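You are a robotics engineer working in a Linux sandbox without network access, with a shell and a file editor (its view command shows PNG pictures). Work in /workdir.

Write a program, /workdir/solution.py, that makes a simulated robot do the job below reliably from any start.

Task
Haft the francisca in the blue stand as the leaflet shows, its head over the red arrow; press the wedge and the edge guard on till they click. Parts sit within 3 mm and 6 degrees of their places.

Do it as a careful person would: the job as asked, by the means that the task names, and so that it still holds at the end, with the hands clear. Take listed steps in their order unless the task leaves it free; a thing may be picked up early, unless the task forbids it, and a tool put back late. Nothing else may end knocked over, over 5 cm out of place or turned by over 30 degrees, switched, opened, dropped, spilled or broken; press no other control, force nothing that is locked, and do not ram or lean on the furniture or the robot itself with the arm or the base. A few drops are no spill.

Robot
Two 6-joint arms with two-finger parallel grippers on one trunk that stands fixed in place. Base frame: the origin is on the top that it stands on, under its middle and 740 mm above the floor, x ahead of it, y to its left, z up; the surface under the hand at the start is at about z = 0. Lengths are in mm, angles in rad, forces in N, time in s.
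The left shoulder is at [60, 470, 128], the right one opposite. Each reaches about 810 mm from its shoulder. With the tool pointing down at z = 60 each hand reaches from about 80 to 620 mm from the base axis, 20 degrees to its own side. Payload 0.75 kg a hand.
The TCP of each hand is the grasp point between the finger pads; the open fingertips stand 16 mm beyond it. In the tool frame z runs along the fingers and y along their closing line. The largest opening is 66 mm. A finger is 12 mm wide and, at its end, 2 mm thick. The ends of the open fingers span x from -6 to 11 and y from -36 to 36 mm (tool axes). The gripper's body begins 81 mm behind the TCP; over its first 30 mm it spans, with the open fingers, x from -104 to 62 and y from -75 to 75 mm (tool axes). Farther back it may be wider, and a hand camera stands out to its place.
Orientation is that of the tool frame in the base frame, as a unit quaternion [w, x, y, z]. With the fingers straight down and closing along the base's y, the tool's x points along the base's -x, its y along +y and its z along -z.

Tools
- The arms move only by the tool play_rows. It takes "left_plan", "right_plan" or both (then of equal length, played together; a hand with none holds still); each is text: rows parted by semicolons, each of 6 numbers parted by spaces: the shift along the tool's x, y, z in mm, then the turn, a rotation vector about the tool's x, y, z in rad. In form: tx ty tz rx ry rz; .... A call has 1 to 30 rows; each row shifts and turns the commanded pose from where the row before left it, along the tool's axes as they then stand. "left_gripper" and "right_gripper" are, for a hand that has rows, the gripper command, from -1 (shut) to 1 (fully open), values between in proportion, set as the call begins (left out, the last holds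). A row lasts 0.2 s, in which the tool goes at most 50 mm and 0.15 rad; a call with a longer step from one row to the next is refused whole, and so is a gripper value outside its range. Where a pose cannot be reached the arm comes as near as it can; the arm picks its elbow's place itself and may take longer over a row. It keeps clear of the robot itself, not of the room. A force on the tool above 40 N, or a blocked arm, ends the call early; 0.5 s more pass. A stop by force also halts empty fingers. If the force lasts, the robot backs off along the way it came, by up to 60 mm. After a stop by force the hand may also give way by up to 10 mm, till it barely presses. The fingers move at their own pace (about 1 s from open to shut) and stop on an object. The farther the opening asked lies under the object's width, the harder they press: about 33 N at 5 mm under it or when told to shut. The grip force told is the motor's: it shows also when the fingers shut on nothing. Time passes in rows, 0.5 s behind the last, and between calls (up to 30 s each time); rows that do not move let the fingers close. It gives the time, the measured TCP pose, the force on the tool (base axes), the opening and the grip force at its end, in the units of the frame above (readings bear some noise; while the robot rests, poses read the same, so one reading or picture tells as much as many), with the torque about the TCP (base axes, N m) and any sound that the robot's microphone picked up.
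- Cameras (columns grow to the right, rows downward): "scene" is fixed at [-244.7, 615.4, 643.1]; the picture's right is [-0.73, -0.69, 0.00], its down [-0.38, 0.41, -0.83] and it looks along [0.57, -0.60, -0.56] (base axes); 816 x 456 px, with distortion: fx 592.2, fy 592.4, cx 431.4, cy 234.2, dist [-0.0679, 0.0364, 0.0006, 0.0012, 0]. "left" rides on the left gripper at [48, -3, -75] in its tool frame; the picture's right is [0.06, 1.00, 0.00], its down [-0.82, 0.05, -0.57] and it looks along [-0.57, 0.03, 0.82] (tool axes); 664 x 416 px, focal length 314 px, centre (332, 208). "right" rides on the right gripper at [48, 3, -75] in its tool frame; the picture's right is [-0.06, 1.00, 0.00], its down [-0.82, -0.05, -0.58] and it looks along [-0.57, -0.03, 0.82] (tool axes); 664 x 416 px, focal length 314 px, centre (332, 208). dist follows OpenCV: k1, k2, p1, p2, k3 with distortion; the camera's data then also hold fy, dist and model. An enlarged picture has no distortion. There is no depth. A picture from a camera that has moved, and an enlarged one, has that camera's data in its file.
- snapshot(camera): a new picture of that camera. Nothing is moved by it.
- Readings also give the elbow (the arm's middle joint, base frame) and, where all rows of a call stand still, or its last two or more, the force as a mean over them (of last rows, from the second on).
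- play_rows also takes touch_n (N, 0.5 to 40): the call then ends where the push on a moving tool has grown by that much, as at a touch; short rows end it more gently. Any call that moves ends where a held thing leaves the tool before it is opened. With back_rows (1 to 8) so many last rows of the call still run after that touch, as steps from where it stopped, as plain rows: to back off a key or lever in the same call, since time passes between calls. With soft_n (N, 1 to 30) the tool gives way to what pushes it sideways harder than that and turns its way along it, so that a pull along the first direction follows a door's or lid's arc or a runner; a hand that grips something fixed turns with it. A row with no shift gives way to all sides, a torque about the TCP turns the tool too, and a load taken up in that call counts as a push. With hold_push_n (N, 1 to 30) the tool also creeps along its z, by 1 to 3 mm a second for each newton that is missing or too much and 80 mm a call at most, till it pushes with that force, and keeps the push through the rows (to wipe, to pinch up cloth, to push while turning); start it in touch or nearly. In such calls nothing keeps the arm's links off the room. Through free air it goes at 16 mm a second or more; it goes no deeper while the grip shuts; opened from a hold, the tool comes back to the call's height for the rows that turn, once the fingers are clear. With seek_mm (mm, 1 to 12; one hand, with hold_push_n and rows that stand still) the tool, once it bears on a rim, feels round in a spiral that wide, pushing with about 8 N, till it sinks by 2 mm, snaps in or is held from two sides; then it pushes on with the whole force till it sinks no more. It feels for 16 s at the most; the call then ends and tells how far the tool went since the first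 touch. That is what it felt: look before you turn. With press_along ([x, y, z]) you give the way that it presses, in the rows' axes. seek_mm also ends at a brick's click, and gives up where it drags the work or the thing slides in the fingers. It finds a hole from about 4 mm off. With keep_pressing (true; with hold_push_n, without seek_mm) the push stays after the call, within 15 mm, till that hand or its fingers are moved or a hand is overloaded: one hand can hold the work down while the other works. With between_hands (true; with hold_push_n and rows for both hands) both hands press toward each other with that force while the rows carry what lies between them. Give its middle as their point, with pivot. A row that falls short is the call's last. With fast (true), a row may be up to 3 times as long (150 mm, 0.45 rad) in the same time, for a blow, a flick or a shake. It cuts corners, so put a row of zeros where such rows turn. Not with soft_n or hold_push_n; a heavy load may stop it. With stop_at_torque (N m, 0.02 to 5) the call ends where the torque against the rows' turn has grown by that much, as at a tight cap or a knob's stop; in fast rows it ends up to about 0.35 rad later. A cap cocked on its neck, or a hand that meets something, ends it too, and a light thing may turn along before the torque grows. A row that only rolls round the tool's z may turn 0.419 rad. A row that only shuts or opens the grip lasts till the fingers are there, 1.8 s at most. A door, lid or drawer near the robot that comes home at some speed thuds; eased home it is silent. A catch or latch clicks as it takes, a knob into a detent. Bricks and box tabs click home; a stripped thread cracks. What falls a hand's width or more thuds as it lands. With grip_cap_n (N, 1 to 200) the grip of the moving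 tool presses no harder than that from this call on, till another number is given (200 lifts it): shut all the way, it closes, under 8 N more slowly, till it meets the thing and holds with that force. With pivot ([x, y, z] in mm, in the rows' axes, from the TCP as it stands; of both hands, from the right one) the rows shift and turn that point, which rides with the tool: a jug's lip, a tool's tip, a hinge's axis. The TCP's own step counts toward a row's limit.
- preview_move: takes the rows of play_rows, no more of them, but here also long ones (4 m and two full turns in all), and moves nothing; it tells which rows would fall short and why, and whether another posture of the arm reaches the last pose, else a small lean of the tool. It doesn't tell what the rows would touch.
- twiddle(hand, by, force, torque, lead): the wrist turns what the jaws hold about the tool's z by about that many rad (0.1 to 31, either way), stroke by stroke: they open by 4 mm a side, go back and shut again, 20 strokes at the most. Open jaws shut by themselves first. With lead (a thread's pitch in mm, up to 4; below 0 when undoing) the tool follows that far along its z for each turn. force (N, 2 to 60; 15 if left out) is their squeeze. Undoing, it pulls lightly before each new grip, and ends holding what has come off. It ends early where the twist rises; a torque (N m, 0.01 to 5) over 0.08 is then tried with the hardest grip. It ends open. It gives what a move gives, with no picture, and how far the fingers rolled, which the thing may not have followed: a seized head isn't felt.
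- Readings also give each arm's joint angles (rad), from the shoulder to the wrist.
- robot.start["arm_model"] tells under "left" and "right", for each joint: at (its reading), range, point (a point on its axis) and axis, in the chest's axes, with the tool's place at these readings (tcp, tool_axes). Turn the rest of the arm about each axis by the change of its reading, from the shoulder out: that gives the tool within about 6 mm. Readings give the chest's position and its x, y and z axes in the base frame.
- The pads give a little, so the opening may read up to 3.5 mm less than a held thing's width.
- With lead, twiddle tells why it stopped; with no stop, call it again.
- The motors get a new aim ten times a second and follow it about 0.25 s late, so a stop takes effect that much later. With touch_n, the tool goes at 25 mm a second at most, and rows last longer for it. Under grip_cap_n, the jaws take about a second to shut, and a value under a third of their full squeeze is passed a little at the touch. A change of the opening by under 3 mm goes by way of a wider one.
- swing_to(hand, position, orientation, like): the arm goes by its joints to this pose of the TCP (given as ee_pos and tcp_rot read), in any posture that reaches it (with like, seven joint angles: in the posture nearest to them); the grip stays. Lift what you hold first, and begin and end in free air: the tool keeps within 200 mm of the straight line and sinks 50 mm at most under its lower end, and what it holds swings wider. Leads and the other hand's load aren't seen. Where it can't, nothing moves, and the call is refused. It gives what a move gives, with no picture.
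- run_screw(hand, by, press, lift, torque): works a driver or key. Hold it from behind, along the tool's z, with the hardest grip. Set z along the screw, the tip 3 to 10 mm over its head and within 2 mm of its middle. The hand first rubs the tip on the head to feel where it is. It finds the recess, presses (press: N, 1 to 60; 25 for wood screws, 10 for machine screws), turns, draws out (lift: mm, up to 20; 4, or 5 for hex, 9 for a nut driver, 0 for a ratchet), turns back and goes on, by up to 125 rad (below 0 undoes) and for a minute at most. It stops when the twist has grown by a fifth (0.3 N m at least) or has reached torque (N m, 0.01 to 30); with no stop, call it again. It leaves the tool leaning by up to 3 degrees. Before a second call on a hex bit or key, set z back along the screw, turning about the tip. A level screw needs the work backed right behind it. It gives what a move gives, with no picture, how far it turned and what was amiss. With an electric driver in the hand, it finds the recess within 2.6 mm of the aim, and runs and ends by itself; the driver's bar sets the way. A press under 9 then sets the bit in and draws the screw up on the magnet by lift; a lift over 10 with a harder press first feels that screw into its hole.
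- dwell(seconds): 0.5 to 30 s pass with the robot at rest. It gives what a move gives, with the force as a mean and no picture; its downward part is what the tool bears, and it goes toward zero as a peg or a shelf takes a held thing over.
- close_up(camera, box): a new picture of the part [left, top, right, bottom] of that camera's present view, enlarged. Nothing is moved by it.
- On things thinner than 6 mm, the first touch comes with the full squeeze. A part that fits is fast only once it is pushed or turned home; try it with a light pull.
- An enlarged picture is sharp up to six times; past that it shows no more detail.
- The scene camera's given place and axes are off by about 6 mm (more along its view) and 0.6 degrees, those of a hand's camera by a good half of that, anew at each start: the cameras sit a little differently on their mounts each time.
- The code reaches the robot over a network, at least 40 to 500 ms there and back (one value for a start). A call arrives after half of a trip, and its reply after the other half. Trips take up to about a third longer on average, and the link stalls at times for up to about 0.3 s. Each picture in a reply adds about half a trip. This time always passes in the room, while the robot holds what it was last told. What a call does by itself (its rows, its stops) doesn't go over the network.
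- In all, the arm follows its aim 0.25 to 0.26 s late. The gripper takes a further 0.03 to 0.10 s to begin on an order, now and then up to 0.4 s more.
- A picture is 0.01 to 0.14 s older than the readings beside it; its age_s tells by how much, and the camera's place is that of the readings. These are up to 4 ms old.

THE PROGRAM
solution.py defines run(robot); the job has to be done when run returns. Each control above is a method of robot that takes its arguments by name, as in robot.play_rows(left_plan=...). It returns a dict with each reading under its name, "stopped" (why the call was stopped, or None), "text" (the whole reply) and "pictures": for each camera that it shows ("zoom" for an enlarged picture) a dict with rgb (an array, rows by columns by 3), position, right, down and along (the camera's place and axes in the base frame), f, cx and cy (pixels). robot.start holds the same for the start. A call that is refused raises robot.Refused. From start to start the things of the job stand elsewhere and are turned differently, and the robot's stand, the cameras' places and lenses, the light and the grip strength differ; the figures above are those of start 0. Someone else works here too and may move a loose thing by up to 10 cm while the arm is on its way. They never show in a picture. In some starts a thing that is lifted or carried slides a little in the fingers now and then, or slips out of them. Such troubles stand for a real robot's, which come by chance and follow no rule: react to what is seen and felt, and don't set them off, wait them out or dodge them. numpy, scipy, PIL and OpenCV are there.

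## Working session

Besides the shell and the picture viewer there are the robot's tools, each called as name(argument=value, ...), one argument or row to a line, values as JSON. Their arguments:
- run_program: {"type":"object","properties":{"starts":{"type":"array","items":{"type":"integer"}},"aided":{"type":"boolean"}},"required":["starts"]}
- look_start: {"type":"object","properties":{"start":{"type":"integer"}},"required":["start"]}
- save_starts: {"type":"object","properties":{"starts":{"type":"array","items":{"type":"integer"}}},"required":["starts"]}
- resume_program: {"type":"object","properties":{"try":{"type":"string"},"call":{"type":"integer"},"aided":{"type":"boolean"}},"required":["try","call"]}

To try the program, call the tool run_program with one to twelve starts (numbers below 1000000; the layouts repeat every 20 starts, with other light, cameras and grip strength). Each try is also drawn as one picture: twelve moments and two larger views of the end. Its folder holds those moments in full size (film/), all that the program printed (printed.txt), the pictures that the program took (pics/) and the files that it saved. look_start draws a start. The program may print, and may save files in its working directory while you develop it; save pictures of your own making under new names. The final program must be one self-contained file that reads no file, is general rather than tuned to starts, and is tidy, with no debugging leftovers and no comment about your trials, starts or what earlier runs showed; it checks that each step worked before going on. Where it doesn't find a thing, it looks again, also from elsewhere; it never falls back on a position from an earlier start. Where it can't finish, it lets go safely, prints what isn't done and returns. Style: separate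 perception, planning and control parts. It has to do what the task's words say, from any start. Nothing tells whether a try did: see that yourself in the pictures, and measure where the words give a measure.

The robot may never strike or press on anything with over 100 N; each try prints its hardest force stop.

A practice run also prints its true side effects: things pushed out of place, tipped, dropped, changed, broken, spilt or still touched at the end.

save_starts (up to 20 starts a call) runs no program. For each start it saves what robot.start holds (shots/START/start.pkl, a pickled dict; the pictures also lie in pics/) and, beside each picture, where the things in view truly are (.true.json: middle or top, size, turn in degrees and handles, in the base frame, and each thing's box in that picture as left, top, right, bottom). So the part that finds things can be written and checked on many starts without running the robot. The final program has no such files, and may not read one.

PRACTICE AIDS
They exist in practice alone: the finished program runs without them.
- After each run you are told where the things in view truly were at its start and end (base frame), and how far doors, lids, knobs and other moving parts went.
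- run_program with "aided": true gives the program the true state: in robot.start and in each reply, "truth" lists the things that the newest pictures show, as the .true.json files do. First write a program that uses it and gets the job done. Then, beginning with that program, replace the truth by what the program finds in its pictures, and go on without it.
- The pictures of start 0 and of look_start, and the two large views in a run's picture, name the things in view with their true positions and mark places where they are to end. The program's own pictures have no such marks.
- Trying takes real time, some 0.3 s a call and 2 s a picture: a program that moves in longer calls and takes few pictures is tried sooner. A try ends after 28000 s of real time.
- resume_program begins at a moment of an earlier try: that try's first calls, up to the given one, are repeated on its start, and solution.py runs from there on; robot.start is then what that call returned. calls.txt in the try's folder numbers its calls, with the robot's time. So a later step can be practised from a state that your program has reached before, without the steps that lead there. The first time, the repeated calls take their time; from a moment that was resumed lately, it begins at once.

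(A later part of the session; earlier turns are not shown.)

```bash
    def press(self, lag, beyond):
        """Goes on past the goal in short steps till the part lags this far behind, or clicks."""
        heard = len(self.world.sounds)
        for short in np.arange(3.0, -beyond, -4):
            self.arm.follow([self.carry.tool(short)], 4.0, free=False)
            if self.carry.miss()[0] - short > lag or "snap" in self.world.sounds[heard:]:
                return

    def release(self):
        arm, part = self.arm, self.part
        arm.relax()
        part.put(part.t)
        arm.state.held = None
        arm.grip(arm.state.width + 11)
        arm.go(arm.state.t @ pose(-self.carry.back * Z), 12.0)

    # Fitting

    def watch(self):
        """Brings the other hand's camera to where it sees the part's way in from another side."""
        carry, other = self.carry, self.arms[OTHER[self.side]]
        sights = [carry.mouth(carry.goal(gate)).mean(0) for gate in carry.gates]
        target = np.mean(sights, 0)
        ghosts = [solid for tool in line(carry.tool(carry.hover), carry.tool(0), 60).tolist() + carry.place_corners()[-1:]
                  for solid in arm_solids(self.side, np.array(tool), OPEN / 2)]
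        eye = (carry.tool(carry.gates[0]) @ self.arm.state.mount.t)[:3, 3]
        tools = viewpoints(other.state, target, self.solids() + ghosts, sights, across=target - eye)
        with contextlib.suppress(Trouble):
            other.travel(*tools[:6])
            self.watched = True
            self.eyes.locate_hand(other.side, self.eyes.view(other.side))

    def views(self, points):
        camera = OTHER[self.side] if self.watched else "scene"
        return [self.eyes.view(self.side), self.eyes.zoom(camera, points, 30)]

    def measure(self, gate):
        """Measures the part in the fingers against the things that it goes on."""
        part, carry = self.part, self.carry
        views = self.views(np.vstack([carry.mouth(carry.goal(gate + d)) for d in (-15, 30)]))
        built = [other for other in self.world.parts if other.fitted]
        for again in (False, True):
            part.node.expect(part.node.t, 1.5, 2)
            fit = self.eyes.measure(views, [part] + built, [other.node for other in [part] + built])
            if again or fit.support(part, views[0]) > 0.8 * self.support:
                break
            self.check_hold(views[0])
        self.eyes.learn(fit)
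        carry.grasp = inv(part.node.t)
        if part.kind == "guard" and spine_evidence(part, views[1:]) < -0.5:
            part.relabel(HALF_TURNS[2])
            carry.grasp = inv(part.node.t)
        if carry.choose_lean(self.solids()) < 2:
            raise Trouble("the %s does not lie in the fingers as it should" % part.kind)

    def align(self, gate, free):
        """Holds the part just before an opening, and corrects it till it is seen to be in line."""
        for count, short in zip(range(9), itertools.cycle((14, 9, 5))):
            self.arm.go(self.carry.tool(gate + short), 8.0, free)
            self.measure(gate)
            _, off, turn = self.carry.miss()
            if off < 1.1 + 0.15 * count and turn < (2 + 0.3 * count) * DEG:
                return
        raise Trouble("the %s cannot be brought in line" % self.part.kind)

    def advance(self, end, speed):
        """Moves the part along its way in. Where it catches, it is moved round a little under a light push."""
        arm, carry = self.arm, self.carry
        start = carry.miss()[0]
        for short in np.linspace(start, end, int(abs(start - end) / 45) + 2)[1:]:
            arm.go(carry.tool(short), speed, free=False)
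            if carry.miss()[0] - short > 7:
                tool, out = carry.tool(short), carry.goal(1)[:3, 3] - carry.goal(0)[:3, 3]
                circle = turn_onto(Z, out) @ rot_z(np.arange(17) * np.pi / 4) @ X
                arm.follow(shifted(tool, circle * np.r_[np.linspace(1.5, 4, 16), 0][:, None]), 1.5, free=False)
            if carry.miss()[0] - short > 7:
                return False
        return True

    def enter(self):
        """Threads the part through its openings till it is just short of its seat."""
        for gate in self.carry.gates:
            outer = gate == self.carry.gates[0]
            if not (outer or self.advance(gate + 14, 12.0)):
                return False
            for _ in range(3):
                self.align(gate, outer)
                if self.advance(gate - 12, 4.0):
                    break
            else:
                return False
        return self.advance(7, 12.0)

    def withdraw(self):
        short, off, _ = self.carry.miss()
        if short < self.carry.hover - 10 and off < 15:
            self.arm.go(shifted(self.arm.state.t, self.carry.goal(self.carry.hover)[:3, 3] - self.carry.goal(short)[:3, 3]),
                        8.0, free=False)

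    def inspect(self):
        """Measures the part on its base, and tells whether it is there at all."""
        part, carry = self.part, self.carry
        views = self.views(apply(part.seat(), part.mesh.v))
        built = [other for other in self.world.parts if other.fitted] + [part]
        for shorts in ([0], np.arange(0, carry.gates[0] + 1, 6)):
            part.mount()
            if len(shorts) > 1:
                best_guess(views, part, [part.seat(short) for short in shorts], built)
            fit = self.eyes.measure(views, built, [other.node for other in built])
            if fit.support(part) > 0.4:
                self.eyes.learn(fit)
                return True
        return False

    def fit(self):
        part, arm, carry = self.part, self.arm, self.carry
        clicks = part.kind in ("wedge", "guard")
        if carry.choose_lean(self.solids()) < 2:
            raise Trouble("the %s does not lie in the fingers as it should" % part.kind)
        arm.travel(carry.tool(carry.hover))
        self.watch()
        if not self.enter():
            raise Trouble("the %s catches on its way in" % part.kind)
        heard = len(self.world.sounds)
        for count in range(3):
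            self.press(*((25 + 8 * count, 45) if clicks else (5 + 4 * count, 25)))
            self.release()
            if not self.inspect():
                self.lose("is not to be seen in its place")
            short, _, turn = carry.miss()
            clicked = [sound for sound in self.world.sounds[heard:] if sound in ("snap", "pop")][-1:] == ["snap"]
            if abs(short) < 2 + count / 2 and turn < (4 + count) * DEG and clicked == clicks:
                part.fitted = True
                return
            self.take()
            carry.grasp = inv(part.node.t)
            arm.go(carry.tool(max(short, 0) + 4), 4.0, free=False)
            self.advance(5, 6.0)
        raise Trouble("the %s does not go home" % part.kind)

    # After trouble

    def recover(self):
        """Leaves the hand empty and clear, with the part put down or noted as missing."""
        part, arm = self.part, self.arm
        if not arm.state.held:
            return
        arm.grip(0)
        if arm.state.width < SHUT:
            near_seat = self.carry.spot is None and self.carry.miss()[1] < 15
            self.release()
            if near_seat and self.inspect() and abs(self.carry.miss()[0]) < 2 and part.kind not in ("wedge", "guard"):
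                part.fitted = True
                return
            self.lose("has dropped")
        if self.carry.spot is None:
            self.withdraw()
        make_room(self.arms, self.side)
        self.set_down()
EOF
cat > src/n_job.py <<'EOF'


# ======================================================================================
# The job
# ======================================================================================

class Job:
    MOST_TROUBLES = 8

    def __init__(self, robot):
        reading = robot.dwell(seconds=1.0)
        pictures = {side: robot.snapshot(camera=side)["pictures"][side] for side in HANDS}
        self.world = world = World(reading, {**pictures, "scene": robot.start["pictures"]["scene"]})
        self.eyes, self.arms = Eyes(robot, world), {side: Arm(robot, world, side) for side in HANDS}
        self.survey, self.planner, self.prepared = Survey(world, self.eyes, self.arms), Planner(world), False
        for side in HANDS:
            self.eyes.find_mount(side, self.eyes.view(side, pictures[side]))

    def pending(self):
        return [part for part in self.world.parts if not part.fitted]

    def next_carry(self):
        """At first the moves that clear the way for any part, then those for the part whose turn it is."""
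        for part in [] if self.prepared else self.pending():
            self.planner.choose_ring(part)
            carry = self.planner.next_carry(part)
            if carry and carry.spot is not None:
                return carry
        self.prepared, part = True, self.pending()[0]
        self.planner.choose_ring(part)
        carry = self.planner.next_carry(part)
        if not carry:
            raise LookupError("no hand can take the %s from where it lies" % part.kind)
        return carry

    def advance(self):
        """Does one carry. Returns whether it went without trouble."""
        for part in self.pending():
            if not part.known:
                self.survey.find_again(part)
        handler = Handler(self.world, self.eyes, self.arms, self.planner, self.next_carry())
        for action in (handler.run, handler.recover, handler.recover):
            try:
                return action()
            except Trouble as trouble:
                print("Trouble:", trouble)

    def assemble(self):
        self.survey.explore()
        for _ in range(40):
            if self.pending():
                self.advance()

    def finish(self):
        for side in HANDS:
            with contextlib.suppress(Trouble):
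                make_room(self.arms, side)
        left = self.pending()
        print("Not done: " + ", ".join(part.kind for part in left) if left else "The francisca is hafted.")


def run(robot):
    job = Job(robot)
    try:
        job.assemble()
    except (Trouble, LookupError) as trouble:
        print("Giving up:", trouble)
    job.finish()
EOF
python3 - <<'EOF'
p='src/e_world.py'; s=open(p).read()
i=s.index('    def solids(self):\n        half'); j=s.index('class Part(Body)')
s=s[:i]+'''    def solids(self):
        return arm_solids(self.side, self.t, self.width)


def arm_solids(side, tool, opening):
    half = opening / 2 + 24
    fingers = [Solid(-26, 32, -half, half, -81, -30), Solid(-12, 16, -half + 6, half - 6, -30, 16)]
    frames = (*arm_frames(side, inverse(side, tool))[:2], tool, tool)
    return [solid.moved(t) for t, solids in zip(frames, LINK_SOLIDS + (fingers,)) for solid in solids]


'''+s[j:]
open(p,'w').write(s)
p='src/f_find.py'; s=open(p).read()
s=s.replace('''def best_guess(''','''def slips(part, tool):
    """The poses into which a part may have slid or turned between the pads."""
    pad = apply(tool, PAD)
    return rolls(part) + [shifted(turned(part.t, tool[:3, 1] * angle * DEG, pad), tool[:3, :3] @ [x, 0, z])
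                          for angle in (0, 12, -12, 25, -25, 40, -40) for x in (0, 8, -8) for z in (0, 8, -8)]


def best_guess(''')
open(p,'w').write(s)
p='src/h_grasp.py'; s=open(p).read()
s=s.replace("def viewpoints(arm, target, solids, sights, across=None, ranges=(190, 240, 300), pitches=range(35, 101, 13)):","def viewpoints(arm, target, solids, sights, across, ranges=(190, 240, 300), pitches=range(35, 101, 13)):")
s=s.replace("    cost = 4 * (clearance(along, solids) < 3).mean(1)","    cost = 4 * (clearance(along, [s for s in solids if s is not UNSEEN_THINGS]) < 3).mean(1)")
s=s.replace('''    if across is not None:
        cost += 3 *''','''    cost += 3 *''')
open(p,'w').write(s)
p='src/l_survey.py'; s=open(p).read()
s=s.replace('''                tools = viewpoints(arm.state, point, self.world.solids(), [point], (240, 300), range(61, 101, 13),
                                   across=point - views[-1].t[:3, 3], but=self.world.unknown)''','''                tools = viewpoints(arm.state, point, solids, [point], point - views[-1].t[:3, 3], (240, 300), range(61, 101, 13))''')
open(p,'w').write(s)
EOF
cat > full.py <<'EOF'
"""dev runner: the real job with logging"""
from dv import *
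import lib,traceback
LOG=None; N=[0]
def log(*a): print(*a,file=LOG,flush=True)
def wrap(cls,name,before=None,after=None):
    f=getattr(cls,name)
    def g(self,*a,**k):
        ctx=before(self,*a,**k) if before else None
        r=f(self,*a,**k)
        if after: after(self,r,ctx,*a,**k)
        return r
    setattr(cls,name,g)
def pic(name,views,bodies,w):
    ims=[overlay(v,bodies,w.known_parts()+w.fixtures,count=200) for v in views]; N[0]+=1
    h=max(i.shape[0] for i in ims); cv2.imwrite('o%03d_%s.jpg'%(N[0],name),np.hstack([np.pad(i,((0,h-i.shape[0]),(0,0),(0,0))) for i in ims])[:,:,::-1]); return N[0]
def ms(c): a,b,t=c.miss(); return 'short %.1f off %.1f turn %.1f'%(a,b,t/DEG)
def tr(r,kind):
    return [(t['centre'],t['yaw'],t['tilt']) for t in r.last.get('truth',[]) if kind in t['name'].split()[-1]]
def instrument(r):
    def m_after(e,f,ctx,views,bodies,nodes):
        k=pic(bodies[0].kind if len(views)==1 or not bodies[0].fitted else bodies[-1].kind,views,bodies+e.world.fixtures,e.world)
        log('   fit',k,[(b.kind,[round(f.support(b,v),2) for v in views],G(t,b.t).tolist()) for b,t in zip(bodies,ctx[0]) if not b.fitted or b.kind in('haft','head')],'fx',round(f.support(),2),'arms',[G(t,a.t).tolist() for a,t in zip(e.world.arms.values(),ctx[1]) if a.node in f.free])
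    wrap(Eyes,'measure',lambda e,v,b,n:([x.t for x in b],[a.t for a in e.world.arms.values()]),m_after)
    wrap(Eyes,'paint_fill',None,lambda e,x,c,v,p:log('   fill',round(float(x),2)))
    wrap(Eyes,'locate_hand',lambda e,s,v:e.world.arms[s].t,lambda e,x,c,s,v:log('  locate',s,x,G(c,e.world.arms[s].t)))
    wrap(Finder,'identify',None,lambda f,x,c,paint,pt,v:log('  identify',paint,pt.round(),len(v),x))
    wrap(Survey,'search',None,lambda s,x,c:log(' found',[(p.kind,P(p.t).tolist(),round(angle_between(p.t[:3,2],Z)/DEG)) for p in s.world.parts if not p.fitted],'stand',P(s.world.stand.t),'call',r.n))
    wrap(Arm,'travel',lambda a,*g:r.n,lambda a,x,c,*g:log('  travel',a.side,P(a.state.t),'err',min((G(t,a.state.t).tolist() for t in g),key=lambda v:np.abs(v).sum()),'calls',c,r.n))
    def h_before(h):
        c=h.carry; log('CARRY',h.part.kind,h.side,'cost %.1f'%c.cost,'spot',None if c.spot is None else P(c.spot),'w %.0f open %.0f back %.0f'%(c.width,c.opening,c.back),'grasp',P(c.grasp),'call',r.n,'t',r.last.get('clock'))
    wrap(Handler,'run',h_before)
    wrap(Handler,'take',lambda h:h.part.t@h.carry.grasp,lambda h,x,c:log('  take',G(c,h.arm.state.t),'width',h.arm.state.width))
    def ch(h,x,c,v): log('  hold',pic('hold',[v],[h.part],h.world),round(h.support,2),G(c,h.part.t),h.arm.state.width,tr(r,h.part.kind),P(h.part.t@pose(h.part.mesh.middle)))
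    wrap(Handler,'check_hold',lambda h,v:h.part.t,ch)
    wrap(Handler,'measure',None,lambda h,x,c,g:log('  measure gate',g,ms(h.carry),'lean',G(pose(),h.carry.lean)[3:]))
    wrap(Handler,'advance',None,lambda h,x,c,e,s:log('  advance',e,x,ms(h.carry),h.arm.state.force))
    wrap(Handler,'press',lambda h,*a:r.n,lambda h,x,c,*a:log('  press',r.n-c,ms(h.carry),h.arm.state.force,h.world.sounds))
    wrap(Handler,'inspect',None,lambda h,x,c:log('  inspect',x,ms(h.carry),tr(r,h.part.kind)))
    def adv(j):
        j.k=getattr(j,'k',0)+1
        pickle.dump((j.k,r.n,j.world,j.eyes.samples,j.prepared,{h:(a.joints,a.aim,a.aim_known) for h,a in j.arms.items()},r.start['pictures'] if 0 else {c:{**p,'rgb':np.zeros_like(p['rgb'])} for c,p in r.start['pictures'].items()}),open('state%02d.pkl'%j.k,'wb')); log('STATE',j.k,'call',r.n)
    wrap(Job,'advance',adv)
    tinit=Trouble.__init__
    def ti(self,*a): log('  !! TROUBLE',*a,'call',r.n); Exception.__init__(self,*a)
    Trouble.__init__=ti
def main(robot):
    global LOG
    LOG=open('dev.txt','w'); r=Rec(robot); instrument(r); t0=time.time(); c0=time.process_time()
    resume=open('/workdir/dev/resume.txt').read().strip() if os.path.exists('/workdir/dev/resume.txt') else ''
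    try:
        if resume:
            k,n,w,samples,prep,arms,lens=pickle.load(open(resume,'rb')); r.n=n; r.start=dict(r.start,pictures=lens)
            j=Job.__new__(Job); j.k=k-1; j.world=w; j.eyes=Eyes(r,w); j.eyes.samples=samples; j.arms={h:Arm(r,w,h) for h in HANDS}; j.prepared=prep
            for h,a in j.arms.items(): a.joints,a.aim,a.aim_known=arms[h]
            j.survey=Survey(w,j.eyes,j.arms); j.survey.explore=lambda:None; j.planner=Planner(w)
            lib.Job=lambda robot:j
        lib.run(r)
    except Exception: traceback.print_exc(file=sys.stdout)
    print('calls',r.n,'real',round(time.time()-t0),'cpu',round(time.process_time()-c0))
EOF
./mk.sh full; python3 -c "import full"; python3 - <<'EOF'
s=open('/workdir/dev/t30.py').read()
s=s.replace("'' if c.final else '>'+str(P(c.way[-1])","'' if c.spot is None else '>'+str(P(c.spot)").replace("if c.final:","if c.spot is None:").replace("p.put(c.way[-1])","p.put(c.spot)")
open('/workdir/dev/t30.py','w').write(s)
EOF
python3 t30.py 7 19
```

```text
7 16 |; haft r 3.1; ring r 4.1; grip l 1.2; ring l 3.6; collar r 0.2; head r 0.0; wedge r 1.2; guard r 0.0
19 8 guard>[ 120 -140   49] r 3.6; |; haft l 0.8; ring r 4.0; grip l 0.2; ring l 1.6; collar l 0.5; head r 0.7; wedge l 3.4; guard r 0.2
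```

```bash
cd /workdir; ls; ls dev dev/src; wc -l dev/src/*.py; cat solution.py; cat dev/full.py; cat dev/mk.sh
```

```text
dev
pics
runs
shots
solution.py
start0
dev:
__pycache__
bp.py
colours.pkl
d17.pkl
dv.py
e1.py
e10.py
e11.py
e12.py
e13.py
e14.py
e15.py
e16.py
e17.py
e18.py
e19.py
e2.py
e20.py
e3.py
e4.py
e5.py
e6.py
e7.py
e8.py
e9.py
ex.py
full.py
kin0.py
lag.py
lib.py
log0.py
mk.sh
mont.py
shape.py
src
t1.py
t10.py
t11.py
t12.py
t13.py
t14.py
t15.py
t16.py
t17.py
t18.py
t19.py
t2.pkl
t2.py
t20.py
t21.py
t22.py
t23.py
t24.py
t25.py
t26.py
t27.py
t28.py
t29.py
t3.py
t30.py
t31.py
t32.py
t4.pkl
t4.py
t5.pkl
t5.py
t6.py
t7.py
t8.py
t9.py
vw.py
xp.py

dev/src:
a_geom.py
b_mesh.py
c_models.py
d_fit.py
d_paint.py
e_world.py
f_eyes.py
f_find.py
g_plan.py
h_grasp.py
i_search.py
k_control.py
l_survey.py
m_handle.py
n_job.py
   170 dev/src/a_geom.py
    69 dev/src/b_mesh.py
   170 dev/src/c_models.py
   299 dev/src/d_fit.py
   111 dev/src/d_paint.py
   209 dev/src/e_world.py
    86 dev/src/f_eyes.py
   280 dev/src/f_find.py
   132 dev/src/g_plan.py
   284 dev/src/h_grasp.py
    58 dev/src/i_search.py
   151 dev/src/k_control.py
   102 dev/src/l_survey.py
   269 dev/src/m_handle.py
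    68 dev/src/n_job.py
  2458 total
import sys
sys.path.insert(0,'/workdir/dev')
def run(robot):
    import full
    full.main(robot)
"""dev runner: the real job with logging"""
from dv import *
import lib,traceback
LOG=None; N=[0]
def log(*a): print(*a,file=LOG,flush=True)
def wrap(cls,name,before=None,after=None):
    f=getattr(cls,name)
    def g(self,*a,**k):
        ctx=before(self,*a,**k) if before else None
        r=f(self,*a,**k)
        if after: after(self,r,ctx,*a,**k)
        return r
    setattr(cls,name,g)
def pic(name,views,bodies,w):
    ims=[overlay(v,bodies,w.known_parts()+w.fixtures,count=200) for v in views]; N[0]+=1
    h=max(i.shape[0] for i in ims); cv2.imwrite('o%03d_%s.jpg'%(N[0],name),np.hstack([np.pad(i,((0,h-i.shape[0]),(0,0),(0,0))) for i in ims])[:,:,::-1]); return N[0]
def ms(c): a,b,t=c.miss(); return 'short %.1f off %.1f turn %.1f'%(a,b,t/DEG)
def tr(r,kind):
    return [(t['centre'],t['yaw'],t['tilt']) for t in r.last.get('truth',[]) if kind in t['name'].split()[-1]]
def instrument(r):
    def m_after(e,f,ctx,views,bodies,nodes):
        k=pic(bodies[0].kind if len(views)==1 or not bodies[0].fitted else bodies[-1].kind,views,bodies+e.world.fixtures,e.world)
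        log('   fit',k,[(b.kind,[round(f.support(b,v),2) for v in views],G(t,b.t).tolist()) for b,t in zip(bodies,ctx[0]) if not b.fitted or b.kind in('haft','head')],'fx',round(f.support(),2),'arms',[G(t,a.t).tolist() for a,t in zip(e.world.arms.values(),ctx[1]) if a.node in f.free])
    wrap(Eyes,'measure',lambda e,v,b,n:([x.t for x in b],[a.t for a in e.world.arms.values()]),m_after)
    wrap(Eyes,'paint_fill',None,lambda e,x,c,v,p:log('   fill',round(float(x),2)))
    wrap(Eyes,'locate_hand',lambda e,s,v:e.world.arms[s].t,lambda e,x,c,s,v:log('  locate',s,x,G(c,e.world.arms[s].t)))
    wrap(Finder,'identify',None,lambda f,x,c,paint,pt,v:log('  identify',paint,pt.round(),len(v),x))
    wrap(Survey,'search',None,lambda s,x,c:log(' found',[(p.kind,P(p.t).tolist(),round(angle_between(p.t[:3,2],Z)/DEG)) for p in s.world.parts if not p.fitted],'stand',P(s.world.stand.t),'call',r.n))
    wrap(Arm,'travel',lambda a,*g:r.n,lambda a,x,c,*g:log('  travel',a.side,P(a.state.t),'err',min((G(t,a.state.t).tolist() for t in g),key=lambda v:np.abs(v).sum()),'calls',c,r.n))
    def h_before(h):
        c=h.carry; log('CARRY',h.part.kind,h.side,'cost %.1f'%c.cost,'spot',None if c.spot is None else P(c.spot),'w %.0f open %.0f back %.0f'%(c.width,c.opening,c.back),'grasp',P(c.grasp),'call',r.n,'t',r.last.get('clock'))
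    wrap(Handler,'run',h_before)
    wrap(Handler,'take',lambda h:h.part.t@h.carry.grasp,lambda h,x,c:log('  take',G(c,h.arm.state.t),'width',h.arm.state.width))
    def ch(h,x,c,v): log('  hold',pic('hold',[v],[h.part],h.world),round(h.support,2),G(c,h.part.t),h.arm.state.width,tr(r,h.part.kind),P(h.part.t@pose(h.part.mesh.middle)))
    wrap(Handler,'check_hold',lambda h,v:h.part.t,ch)
    wrap(Handler,'measure',None,lambda h,x,c,g:log('  measure gate',g,ms(h.carry),'lean',G(pose(),h.carry.lean)[3:]))
    wrap(Handler,'advance',None,lambda h,x,c,e,s:log('  advance',e,x,ms(h.carry),h.arm.state.force))
    wrap(Handler,'press',lambda h,*a:r.n,lambda h,x,c,*a:log('  press',r.n-c,ms(h.carry),h.arm.state.force,h.world.sounds))
    wrap(Handler,'inspect',None,lambda h,x,c:log('  inspect',x,ms(h.carry),tr(r,h.part.kind)))
    def adv(j):
        j.k=getattr(j,'k',0)+1
        pickle.dump((j.k,r.n,j.world,j.eyes.samples,j.prepared,{h:(a.joints,a.aim,a.aim_known) for h,a in j.arms.items()},r.start['pictures'] if 0 else {c:{**p,'rgb':np.zeros_like(p['rgb'])} for c,p in r.start['pictures'].items()}),open('state%02d.pkl'%j.k,'wb')); log('STATE',j.k,'call',r.n)
    wrap(Job,'advance',adv)
    tinit=Trouble.__init__
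    def ti(self,*a): log('  !! TROUBLE',*a,'call',r.n); Exception.__init__(self,*a)
    Trouble.__init__=ti
def main(robot):
    global LOG
    LOG=open('dev.txt','w'); r=Rec(robot); instrument(r); t0=time.time(); c0=time.process_time()
    resume=open('/workdir/dev/resume.txt').read().strip() if os.path.exists('/workdir/dev/resume.txt') else ''
    try:
        if resume:
            k,n,w,samples,prep,arms,lens=pickle.load(open(resume,'rb')); r.n=n; r.start=dict(r.start,pictures=lens)
            j=Job.__new__(Job); j.k=k-1; j.world=w; j.eyes=Eyes(r,w); j.eyes.samples=samples; j.arms={h:Arm(r,w,h) for h in HANDS}; j.prepared=prep
            for h,a in j.arms.items(): a.joints,a.aim,a.aim_known=arms[h]
            j.survey=Survey(w,j.eyes,j.arms); j.survey.explore=lambda:None; j.planner=Planner(w)
            lib.Job=lambda robot:j
        lib.run(r)
    except Exception: traceback.print_exc(file=sys.stdout)
    print('calls',r.n,'real',round(time.time()-t0),'cpu',round(time.process_time()-c0))
#!/bin/bash
cat > /workdir/solution.py <<EOT
import sys
sys.path.insert(0,'/workdir/dev')
def run(robot):
    import $1
    $1.main(robot)
EOT
```

```bash
cd /workdir/dev/src; cat a_geom.py b_mesh.py c_models.py
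```

```text
"""Hafts the francisca: haft, ring, grip, ring, collar, head, then wedge and edge guard.

Parts of this file: geometry and kinematics, models of the things, perception, planning,
control, and the job itself. Lengths are in mm, poses are 4x4 matrices in the base frame.
"""
import contextlib
import copy
import functools
import itertools
import operator
import re

import cv2
import numpy as np
from scipy.spatial.transform import Rotation

# ======================================================================================
# Geometry and kinematics
# ======================================================================================

X, Y, Z = np.eye(3)
DEG = np.pi / 180
first = operator.itemgetter(0)


def unit(v):
    v = np.asarray(v, float)
    return v / max(np.linalg.norm(v), 1e-12)


def cross(a, b):
    a, b = np.asarray(a, float), np.asarray(b, float)
    return np.stack([a[..., 1] * b[..., 2] - a[..., 2] * b[..., 1],
                     a[..., 2] * b[..., 0] - a[..., 0] * b[..., 2],
                     a[..., 0] * b[..., 1] - a[..., 1] * b[..., 0]], -1)


def exp_rot(w):
    return cv2.Rodrigues(np.array(w, float))[0]


def log_rot(rot):
    return Rotation.from_matrix(rot).as_rotvec()


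def axis_rot(k, a):
    i, j = (k + 1) % 3, (k + 2) % 3
    rot = np.zeros(np.shape(a) + (3, 3))
    rot[..., k, k] = 1
    rot[..., i, i] = rot[..., j, j] = np.cos(a)
    rot[..., j, i], rot[..., i, j] = np.sin(a), -np.sin(a)
    return rot


rot_x, rot_y, rot_z = (functools.partial(axis_rot, k) for k in range(3))


def angle_between(a, b):
    return float(np.arccos(np.clip(unit(a) @ unit(b), -1, 1)))


def turn_onto(a, b):
    """The smallest rotation that takes direction a to direction b."""
    return exp_rot(unit(cross(a, b)) * angle_between(a, b))


def pose(p=(0, 0, 0), rot=np.eye(3)):
    t = np.zeros(np.broadcast_shapes(np.shape(p)[:-1], np.shape(rot)[:-2]) + (4, 4))
    t[..., :3, :3], t[..., :3, 3], t[..., 3, 3] = rot, p, 1
    return t


def inv(t):
    return np.linalg.inv(t)


def apply(t, points):
    points = np.asarray(points, float)
    if t.ndim == 2:
        return points @ t[:3, :3].T + t[:3, 3]
    return points @ np.swapaxes(t[..., :3, :3], -1, -2) + t[..., None, :3, 3]


def shifted(t, d):
    return pose(t[..., :3, 3] + d, t[..., :3, :3])


def turned(t, w, about):
    """The pose t turned by the rotation vector w about a point."""
    rot = exp_rot(w)
    return pose(about + rot @ (t[:3, 3] - about), rot @ t[:3, :3])


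def step(t, d):
    """The pose t moved by a shift and a rotation vector in its own axes."""
    return t @ pose(d[:3], exp_rot(d[3:]))


def gap(a, b):
    """The step that leads from pose a to pose b."""
    d = inv(a) @ b
    return np.r_[d[:3, 3], log_rot(d[:3, :3])]


def distance(a, b):
    d = gap(a, b)
    return np.linalg.norm(d[:3]), np.linalg.norm(d[3:])


def spread(x0, x1, y0, y1, z, nx, ny):
    """A level grid of points."""
    return np.array([(x, y, z) for x in np.linspace(x0, x1, nx) for y in np.linspace(y0, y1, ny)], float)


def tool_rot(heading, pitch, roll=0.0):
    """Tool axes for fingers that point along a heading, pitched below the level."""
    return rot_z(heading) @ rot_y(np.pi / 2 + pitch) @ rot_z(roll)


HANDS = ("left", "right")
OTHER = {"left": "right", "right": "left"}
SIDE = {"left": -1.0, "right": 1.0}
SHOULDER = {"left": np.array([60.0, 470.0, 128.0]), "right": np.array([60.0, -470.0, 128.0])}
UPPER_ARM, FOREARM, HAND_LENGTH = np.array([60.0, 0.0, 300.0]), 300.0, 199.7
JOINT_LOW = np.array([-1.0, -1.0, 0.55, -2.75, 0.28, -2.85])
JOINT_HIGH = np.array([2.2, 1.15, 2.9, 2.75, 2.08, 2.85])


def arm_frames(hand, q):
    """Frames of the upper arm, the forearm and the tool for six joint angles."""
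    s, q = SIDE[hand], np.moveaxis(q, -1, 0)
    upper = rot_z(s * q[0]) @ rot_y(q[1])
    elbow = SHOULDER[hand] + upper @ UPPER_ARM
    fore = upper @ rot_y(q[2])
    tool = fore @ rot_z(s * q[3]) @ rot_y(q[4]) @ rot_z(s * q[5])
    tcp = elbow + fore[..., 2] * FOREARM + tool[..., 2] * HAND_LENGTH
    return pose(SHOULDER[hand], upper), pose(elbow, fore), pose(tcp, tool)


def forward(hand, q):
    return arm_frames(hand, q)[2]


def jacobian(hand, q):
    """Shift and turn of the tool, in the base's axes, for each joint's turn."""
    s = SIDE[hand]
    upper, fore, tool = arm_frames(hand, q)
    wrist = fore[:3, 3] + fore[:3, 2] * FOREARM
    axes = np.array([s * Z, upper[:3, 1], upper[:3, 1], s * fore[:3, 2],
                     (fore[:3, :3] @ rot_z(s * q[3]))[:, 1], s * tool[:3, 2]])
    points = np.array([upper[:3, 3], upper[:3, 3], fore[:3, 3], wrist, wrist, wrist])
    return np.vstack([cross(axes, tool[:3, 3] - points).T, axes.T])


def inverse(hand, t):
    """Joint angles for tool poses, with the wrist bent its usual way; stretched where out of reach."""
    s = SIDE[hand]
    w = t[..., :3, 3] - t[..., :3, 2] * HAND_LENGTH - SHOULDER[hand]
    heading, out = np.arctan2(w[..., 1], w[..., 0]), np.hypot(w[..., 0], w[..., 1])
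    a, lean = np.linalg.norm(UPPER_ARM), np.arctan2(UPPER_ARM[0], UPPER_ARM[2])
    bend = np.arccos(np.clip(((w * w).sum(-1) - a * a - FOREARM ** 2) / (2 * a * FOREARM), -1, 1))
    lift = np.arctan2(out, w[..., 2]) - np.arctan2(FOREARM * np.sin(bend), a + FOREARM * np.cos(bend)) - lean
    m = np.swapaxes(rot_z(heading) @ rot_y(lift + bend + lean), -1, -2) @ t[..., :3, :3]
    return np.stack([s * heading, lift, bend + lean, s * np.arctan2(m[..., 1, 2], m[..., 0, 2]),
                     np.arccos(np.clip(m[..., 2, 2], -1, 1)), s * np.arctan2(m[..., 2, 1], -m[..., 2, 0])], -1)


def joint_room(q):
    """How far the joints are from the ends of their useful ranges (rad; below 0 outside)."""
    return np.minimum(q - JOINT_LOW, JOINT_HIGH - q).min(-1)


# ======================================================================================
# Models of the things
# ======================================================================================

class Mesh:
    """Triangles of closed shells, with the edges that can show in a picture."""

    def __init__(self, *shells):
        points, faces, paints = [], [], []
        for v, f, paint in shells:
            faces.append(f + sum(len(p) for p in points))
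            points.append(v)
            paints.append(np.full(len(f), paint))
        self.v, self.f, self.paint = np.vstack(points), np.vstack(faces), np.concatenate(paints)
        a, b, c = (self.v[self.f[:, i]] for i in range(3))
        normal = cross(b - a, c - a)
        self.normal = normal / np.maximum(np.linalg.norm(normal, axis=1, keepdims=True), 1e-12)
        self.offset = (self.normal * a).sum(1)
        ends = np.sort(self.f[:, [0, 1, 1, 2, 2, 0]].reshape(-1, 2), axis=1)
        order = np.lexsort((ends[:, 1], ends[:, 0]))
        edges, sides = ends[order[::2]], (order // 3).reshape(-1, 2)
        fold = (self.normal[sides[:, 0]] * self.normal[sides[:, 1]]).sum(1)
        bent = fold < 0.99995
        self.edges, self.sides, self.sharp = edges[bent], sides[bent], fold[bent] < 0.83
        self.low, self.high = self.v.min(0), self.v.max(0)
        self.middle = (self.low + self.high) / 2
        self.radius = np.linalg.norm(self.v - self.middle, axis=1).max()


def loft(loops, paint, closed=False, place=None):
    """A shell through equally long loops of points: capped at both ends, or closed on itself."""
    n, m = len(loops[0]), len(loops)
    v = np.vstack(loops).astype(float)
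    i, j = np.arange(n), (np.arange(n) + 1) % n
    faces = []
    for k in range(m if closed else m - 1):
        a, b = k * n, (k + 1) % m * n
        faces += [np.c_[a + i, a + j, b + j], np.c_[a + i, b + j, b + i]]
    if not closed:
        k, top = np.arange(1, n - 1), (m - 1) * n
        faces += [np.c_[0 * k, k + 1, k], np.c_[0 * k + top, top + k, top + k + 1]]
    f = np.vstack(faces)
    if (cross(v[f[:, 0]], v[f[:, 1]]) * v[f[:, 2]]).sum() < 0:
        f = f[:, ::-1]
    return (v if place is None else apply(place, v)), f, paint


def oval(a, b, z, n=32):
    t = np.arange(n) * 2 * np.pi / n
    return np.c_[a * np.cos(t), b * np.sin(t), np.full(n, float(z))]


def prism(outline, z0, z1, paint, place=None):
    outline = np.array(outline, float)
    return loft([np.c_[outline, np.full(len(outline), float(z))] for z in (z0, z1)], paint, place=place)


def box(x0, x1, y0, y1, z0, z1, paint, place=None):
    return prism([(x0, y0), (x1, y0), (x1, y1), (x0, y1)], z0, z1, paint, place)


def turned_shell(profile, paint, closed=False, place=None, n=32):
    """A shell of oval sections, each given as its two half-axes and its height."""
    return loft([oval(a, b, z, n) for a, b, z in profile], paint, closed, place)


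WOOD, WALNUT, BLUE, PAPER, STEEL, BLACK, BRASS, RUST, RED = range(9)


# The fixtures' frame has its origin on the table under the socket; the arrow points along -y.
# The parts' frames have z along the haft and x along the oval's long axis, toward the edge.

HAFT_SHOULDER, HAFT_TIP = 235.5, 312.0
ARROW_SHELL = prism([(0, -101.1), (17, -76.4), (5.9, -76.4), (5.9, -43), (-5.9, -43), (-5.9, -76.4), (-17, -76.4)],
                    8, 8.1, RED)
ARROW = Mesh(ARROW_SHELL)


def stand_mesh():
    bolts = [turned_shell([(7.2, 7.2, 8), (7.2, 7.2, 12.8)], STEEL, place=pose((x, y, 0)), n=6)
             for x in (-37, 37) for y in (-102, 47)]
    socket = turned_shell([(21.3, 25.8, 8), (21.3, 25.8, 15.8), (15.7, 20.3, 15.8), (14.7, 19.2, 8.1)], BLUE, True)
    return Mesh(box(-50, 50, -115, 60, 0, 8, BLUE), socket, ARROW_SHELL, *bolts)


def cradle_mesh():
    blocks = [box(x0, x1, y - 7.5, y + 7.5, z0, z1, WALNUT) for y in (-80, 85)
              for x0, x1, z0, z1 in ((-144, -96, 4, 13), (-144, -139.6, 13, 20.5), (-100.4, -96, 13, 20.5))]
    return Mesh(box(-144, -96, -114.5, 92, 0, 4, WALNUT), *blocks)


def haft_mesh():
    profile = [(16, 11.4, 0), (18, 13.4, 3.2), (18, 13.4, 68), (15, 10.9, 68), (15, 10.9, 235.5),
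               (12.5, 8.5, 235.5), (12.5, 8.5, 306.8), (10.3, 6.3, 312)]
    return Mesh(turned_shell(profile, WOOD, n=40))


def head_mesh():
    sections = []
    for x, low, high in ((17, 2.9, 34.5), (36, 11.4, 36.3), (55, 15.3, 43.5), (75, 14.3, 55.4),
                         (96, 6.8, 69.8), (116.5, -2.2, 80.2)):
        xs = np.array([116.5, 120.1, 121.4, 120.1, 116.5]) if x > 100 else np.full(5, x)
        zs, half = np.linspace(low, high, 5), 7.9 - 0.062 * (xs - 17)
        sections.append(np.vstack([np.c_[xs, -half, zs], np.c_[xs, half, zs][::-1]]))
    eye = turned_shell([(19.7, 13.7, 0), (19.7, 13.7, 37.6), (14, 9.8, 37.6), (14, 9.8, 0)], STEEL, True)
    return Mesh(eye, box(-23, -17, -7.9, 7.9, 1.8, 36, STEEL), loft(sections, STEEL))


def tube_mesh(a, b, inner_a, inner_b, length, paint):
    h = length / 2
    return Mesh(turned_shell([(a, b, -h), (a, b, h), (inner_a, inner_b, h), (inner_a, inner_b, -h)], paint, True, n=36))


def slab(x0, x1, y0, y1, z):
    return np.array([(x0, y0, z), (x1, y0, z), (x1, y1, z), (x0, y1, z)], float)


def guard_mesh():
    cheeks = [box(-49, 49, s * 4.2, s * 7.45, -13.6, 7, RED) for s in (1, -1)]
    ends = [box(s * 44.6, s * 48.8, -4.2, 4.2, -11.8, 7, RED) for s in (1, -1)]
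    spine = [slab(-a, a, -b, b, z) for a, b, z in ((48.8, 7.2, 7), (48.8, 7.2, 12.2), (47.9, 6.3, 13.4))]
    return Mesh(*cheeks, *ends, loft(spine, RED))


def finger_mesh(side, sections):
    return Mesh(loft([slab(x0, x1, side * y0, side * y1, z) for x0, x1, y0, y1, z in sections], BLACK))


FIXTURES = {
    "stand": stand_mesh(),
    "left board": Mesh(box(-70, 80, 140, 340, 0, 10, WALNUT),
                       turned_shell([(8, 11.5, 10), (8, 11.5, 24)], WALNUT, place=pose((45, 290.5, 0)), n=16)),
    "right board": Mesh(box(-90, 80, -405, -215, 0, 10, WALNUT), box(-62, -38, -275, -235, 10, 23.6, WALNUT),
                        turned_shell([(13.8, 18, 10), (13.8, 18, 34.3), (8.5, 12.5, 34.3), (8.5, 12.5, 70)], WALNUT,
                                     place=pose((35, -255, 0)), n=24)),
    "cradle": cradle_mesh(),
}
MESHES = {
    "haft": haft_mesh(),
    "ring": tube_mesh(18.7, 14.7, 16.2, 12.2, 14, BRASS),
    "grip": tube_mesh(18.5, 14.6, 16.3, 12.4, 90, RUST),
    "collar": tube_mesh(16.5, 12.4, 13.6, 9.4, 28, RUST),
    "head": head_mesh(),
    "wedge": Mesh(loft([slab(-10, 10, -0.8, 0.8, 0), slab(-10, 10, -3.5, 3.5, 43)], WALNUT)),
    "guard": guard_mesh(),
}
FINGER_TIPS = [finger_mesh(s, [(-1, 8.8, 0, 1.3, 16), (-16, 19.3, 3.4, 21.7, -34)]) for s in (1, -1)]
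FINGER_ROOTS = [finger_mesh(s, [(-16, 20, 2.5, 21, -30), (-22, 29, 2.5, 24, -41), (-26, 32, 2.5, 26, -49),
                                (-26, 30, 2.5, 26, -57), (-20, 23, 2.5, 26, -62), (-20, 23, 2.5, 26, -81)])
                for s in (1, -1)]


class Solid:
    """A box, with its four edges along z rounded, that stands for a thing in tests of clearance."""

    def __init__(self, x0, x1, y0, y1, z0, z1, rounding=0.0, place=pose()):
        self.t = place @ pose(((x0 + x1) / 2, (y0 + y1) / 2, (z0 + z1) / 2))
        self.half, self.rounding = np.abs([x1 - x0, y1 - y0, z1 - z0]) / 2, rounding

    def moved(self, t):
        other = copy.copy(self)
        other.t = t @ self.t
        return other

    def distance(self, points):
        d = np.abs((points - self.t[:3, 3]) @ self.t[:3, :3]) - self.half
        flat = d[:, :2] + self.rounding
        side = np.hypot(*np.maximum(flat, 0).T) + np.minimum(flat.max(1), 0) - self.rounding
        return np.hypot(np.maximum(side, 0), np.maximum(d[:, 2], 0)) + np.minimum(np.maximum(side, d[:, 2]), 0)

    def surface(self, spacing):
        """Points spread over the solid's faces."""
        grid = np.array(list(itertools.product(*(np.linspace(-h, h, int(2 * h / spacing) + 2) for h in self.half))))
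        grid = grid[np.isclose(np.abs(grid), self.half).any(1)]
        core = np.clip(grid[:, :2], self.rounding - self.half[:2], self.half[:2] - self.rounding)
        out = np.linalg.norm(grid[:, :2] - core, axis=1, keepdims=True)
        grid[:, :2] = core + (grid[:, :2] - core) * np.minimum(self.rounding / np.maximum(out, 1e-9), 1)
        return apply(self.t, grid)

    def shell(self):
        a, b, h = self.half
        if self.rounding:
            return turned_shell([(a, b, -h), (a, b, h)], BLACK, place=self.t, n=12)
        return box(-a, a, -b, b, -h, h, BLACK, self.t)


def rod(a, b, z0, z1, place=pose()):
    return Solid(-a, a, -b, b, z0, z1, min(a, b), place)


SOLIDS = {
    "haft": [rod(18, 13.4, 0, 68), rod(15, 10.9, 68, 235.5), rod(12.5, 8.5, 235.5, 312)],
    "ring": [rod(18.7, 14.7, -7, 7)],
    "grip": [rod(18.5, 14.6, -45, 45)],
    "collar": [rod(16.5, 12.4, -14, 14)],
    "head": [Solid(-23, 19.7, -13.7, 13.7, 0, 37.6, 12), Solid(17, 56, -7, 7, 8, 42), Solid(55, 90, -5, 5, 11, 62),
             Solid(88, 121, -3, 3, -2, 80)],
    "wedge": [Solid(-10, 10, -3.2, 3.2, 0, 43)],
    "guard": [Solid(-49, 49, -7.4, 7.4, -13.7, 13.7)],
}
TUBES = ("ring", "grip", "collar")
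HALF_TURNS = [pose(), pose(rot=rot_z(np.pi)), pose(rot=rot_x(np.pi)), pose(rot=rot_y(np.pi))]
SYMMETRIES = {"haft": HALF_TURNS[:2], "ring": HALF_TURNS, "grip": HALF_TURNS, "collar": HALF_TURNS,
              "head": HALF_TURNS[:1], "wedge": HALF_TURNS[:2], "guard": HALF_TURNS[:2]}
FIXTURE_SOLIDS = [
    Solid(-50, 50, -115, 60, -20, 8), rod(21.3, 25.8, 0, 15.8),
    *(rod(7, 7, 0, 12.8, pose((x, y, 0))) for x in (-37, 37) for y in (-102, 47)),
    Solid(-70, 80, 140, 340, -20, 10), rod(8, 11.5, 0, 24, pose((45, 290.5, 0))),
    Solid(-90, 80, -405, -215, -20, 10), Solid(-62, -38, -275, -235, 0, 23.6),
    rod(13.8, 18, 0, 34.3, pose((35, -255, 0))), rod(8.5, 12.5, 0, 70, pose((35, -255, 0))),
    Solid(-144, -96, -114.5, 92, -20, 4), Solid(-144, -96, -87.5, -72.5, 0, 20.5), Solid(-144, -96, 77.5, 92.5, 0, 20.5),
]
PLACES = {"haft": pose((-120, 130, 25), rot_x(np.pi / 2) @ rot_z(0.21)),
          "head": pose((35, -255, 34.5), rot_z(-np.pi / 2)), "wedge": pose((-50, -255, 10), rot_z(-np.pi / 2))}

PANEL = pose((0, -96.4, 6.1), rot_x(-0.522))
LEAFLET = Mesh(box(-211, 211, 0, 1, 0, 293.5, PAPER, PANEL))
LEAFLET_SOLIDS = [Solid(-211, 211, 0, 40, -7, 294, place=PANEL), Solid(-211, 211, -60, 97, 0, 60),
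                  Solid(-211, 211, 20, 97, 0, 200)]

TABLE = Solid(-900, 1500, -1500, 1500, -400, 0)
WALLS = [Solid(690, 1500, -1500, 1500, 0, 1500), Solid(-900, 1500, -1500, -622, 0, 1500),
         Solid(-900, 1500, 622, 1500, 0, 1500)]
TRUNK = [rod(50, 50, 0, 44), Solid(-36, 36, -36, 36, 44, 100, 15), rod(24, 24, 0, 700, pose((-3, 0, 103), rot_y(-19 * DEG)))]
ARM_BASES = [solid.moved(pose(SHOULDER[hand] * [1, 1, 0])) for hand in HANDS
             for solid in (rod(116, 116, 0, 14), rod(72, 72, 0, 80), Solid(-205, 0, -60, 60, 0, 58))]

UPPER_ARM_SOLIDS = [Solid(-32, 32, -50, 50, -45, 70), Solid(-18, 18, -19, 19, 70, 250), Solid(-22, 75, -38, 38, 250, 322)]
FOREARM_SOLIDS = [Solid(-22, 22, -38, 38, -20, 70), Solid(-20, 20, -24, 24, 70, 230), Solid(-30, 30, -36, 36, 230, 320)]
GRIPPER_SOLIDS = [Solid(-28, 30, -75, 75, -108, -81), Solid(-32, 32, -32, 32, -200, -108),
                  Solid(-104, -55, -26, 26, -147, -100, 8), Solid(-55, -30, -15, 15, -150, -115),
                  Solid(30, 64, -13, 13, -93, -69)]
LINK_SOLIDS = (UPPER_ARM_SOLIDS, FOREARM_SOLIDS, GRIPPER_SOLIDS)
LINK_MESHES = [Mesh(*(solid.shell() for solid in solids)) for solids in LINK_SOLIDS]
TRUNK_MESH = Mesh(*(solid.shell() for solid in TRUNK + ARM_BASES))
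TRUNK_FOOT = Mesh(turned_shell([(50, 50, 0), (50, 50, 43)], STEEL))
OPEN, SHUT = 66.0, 2.0
```

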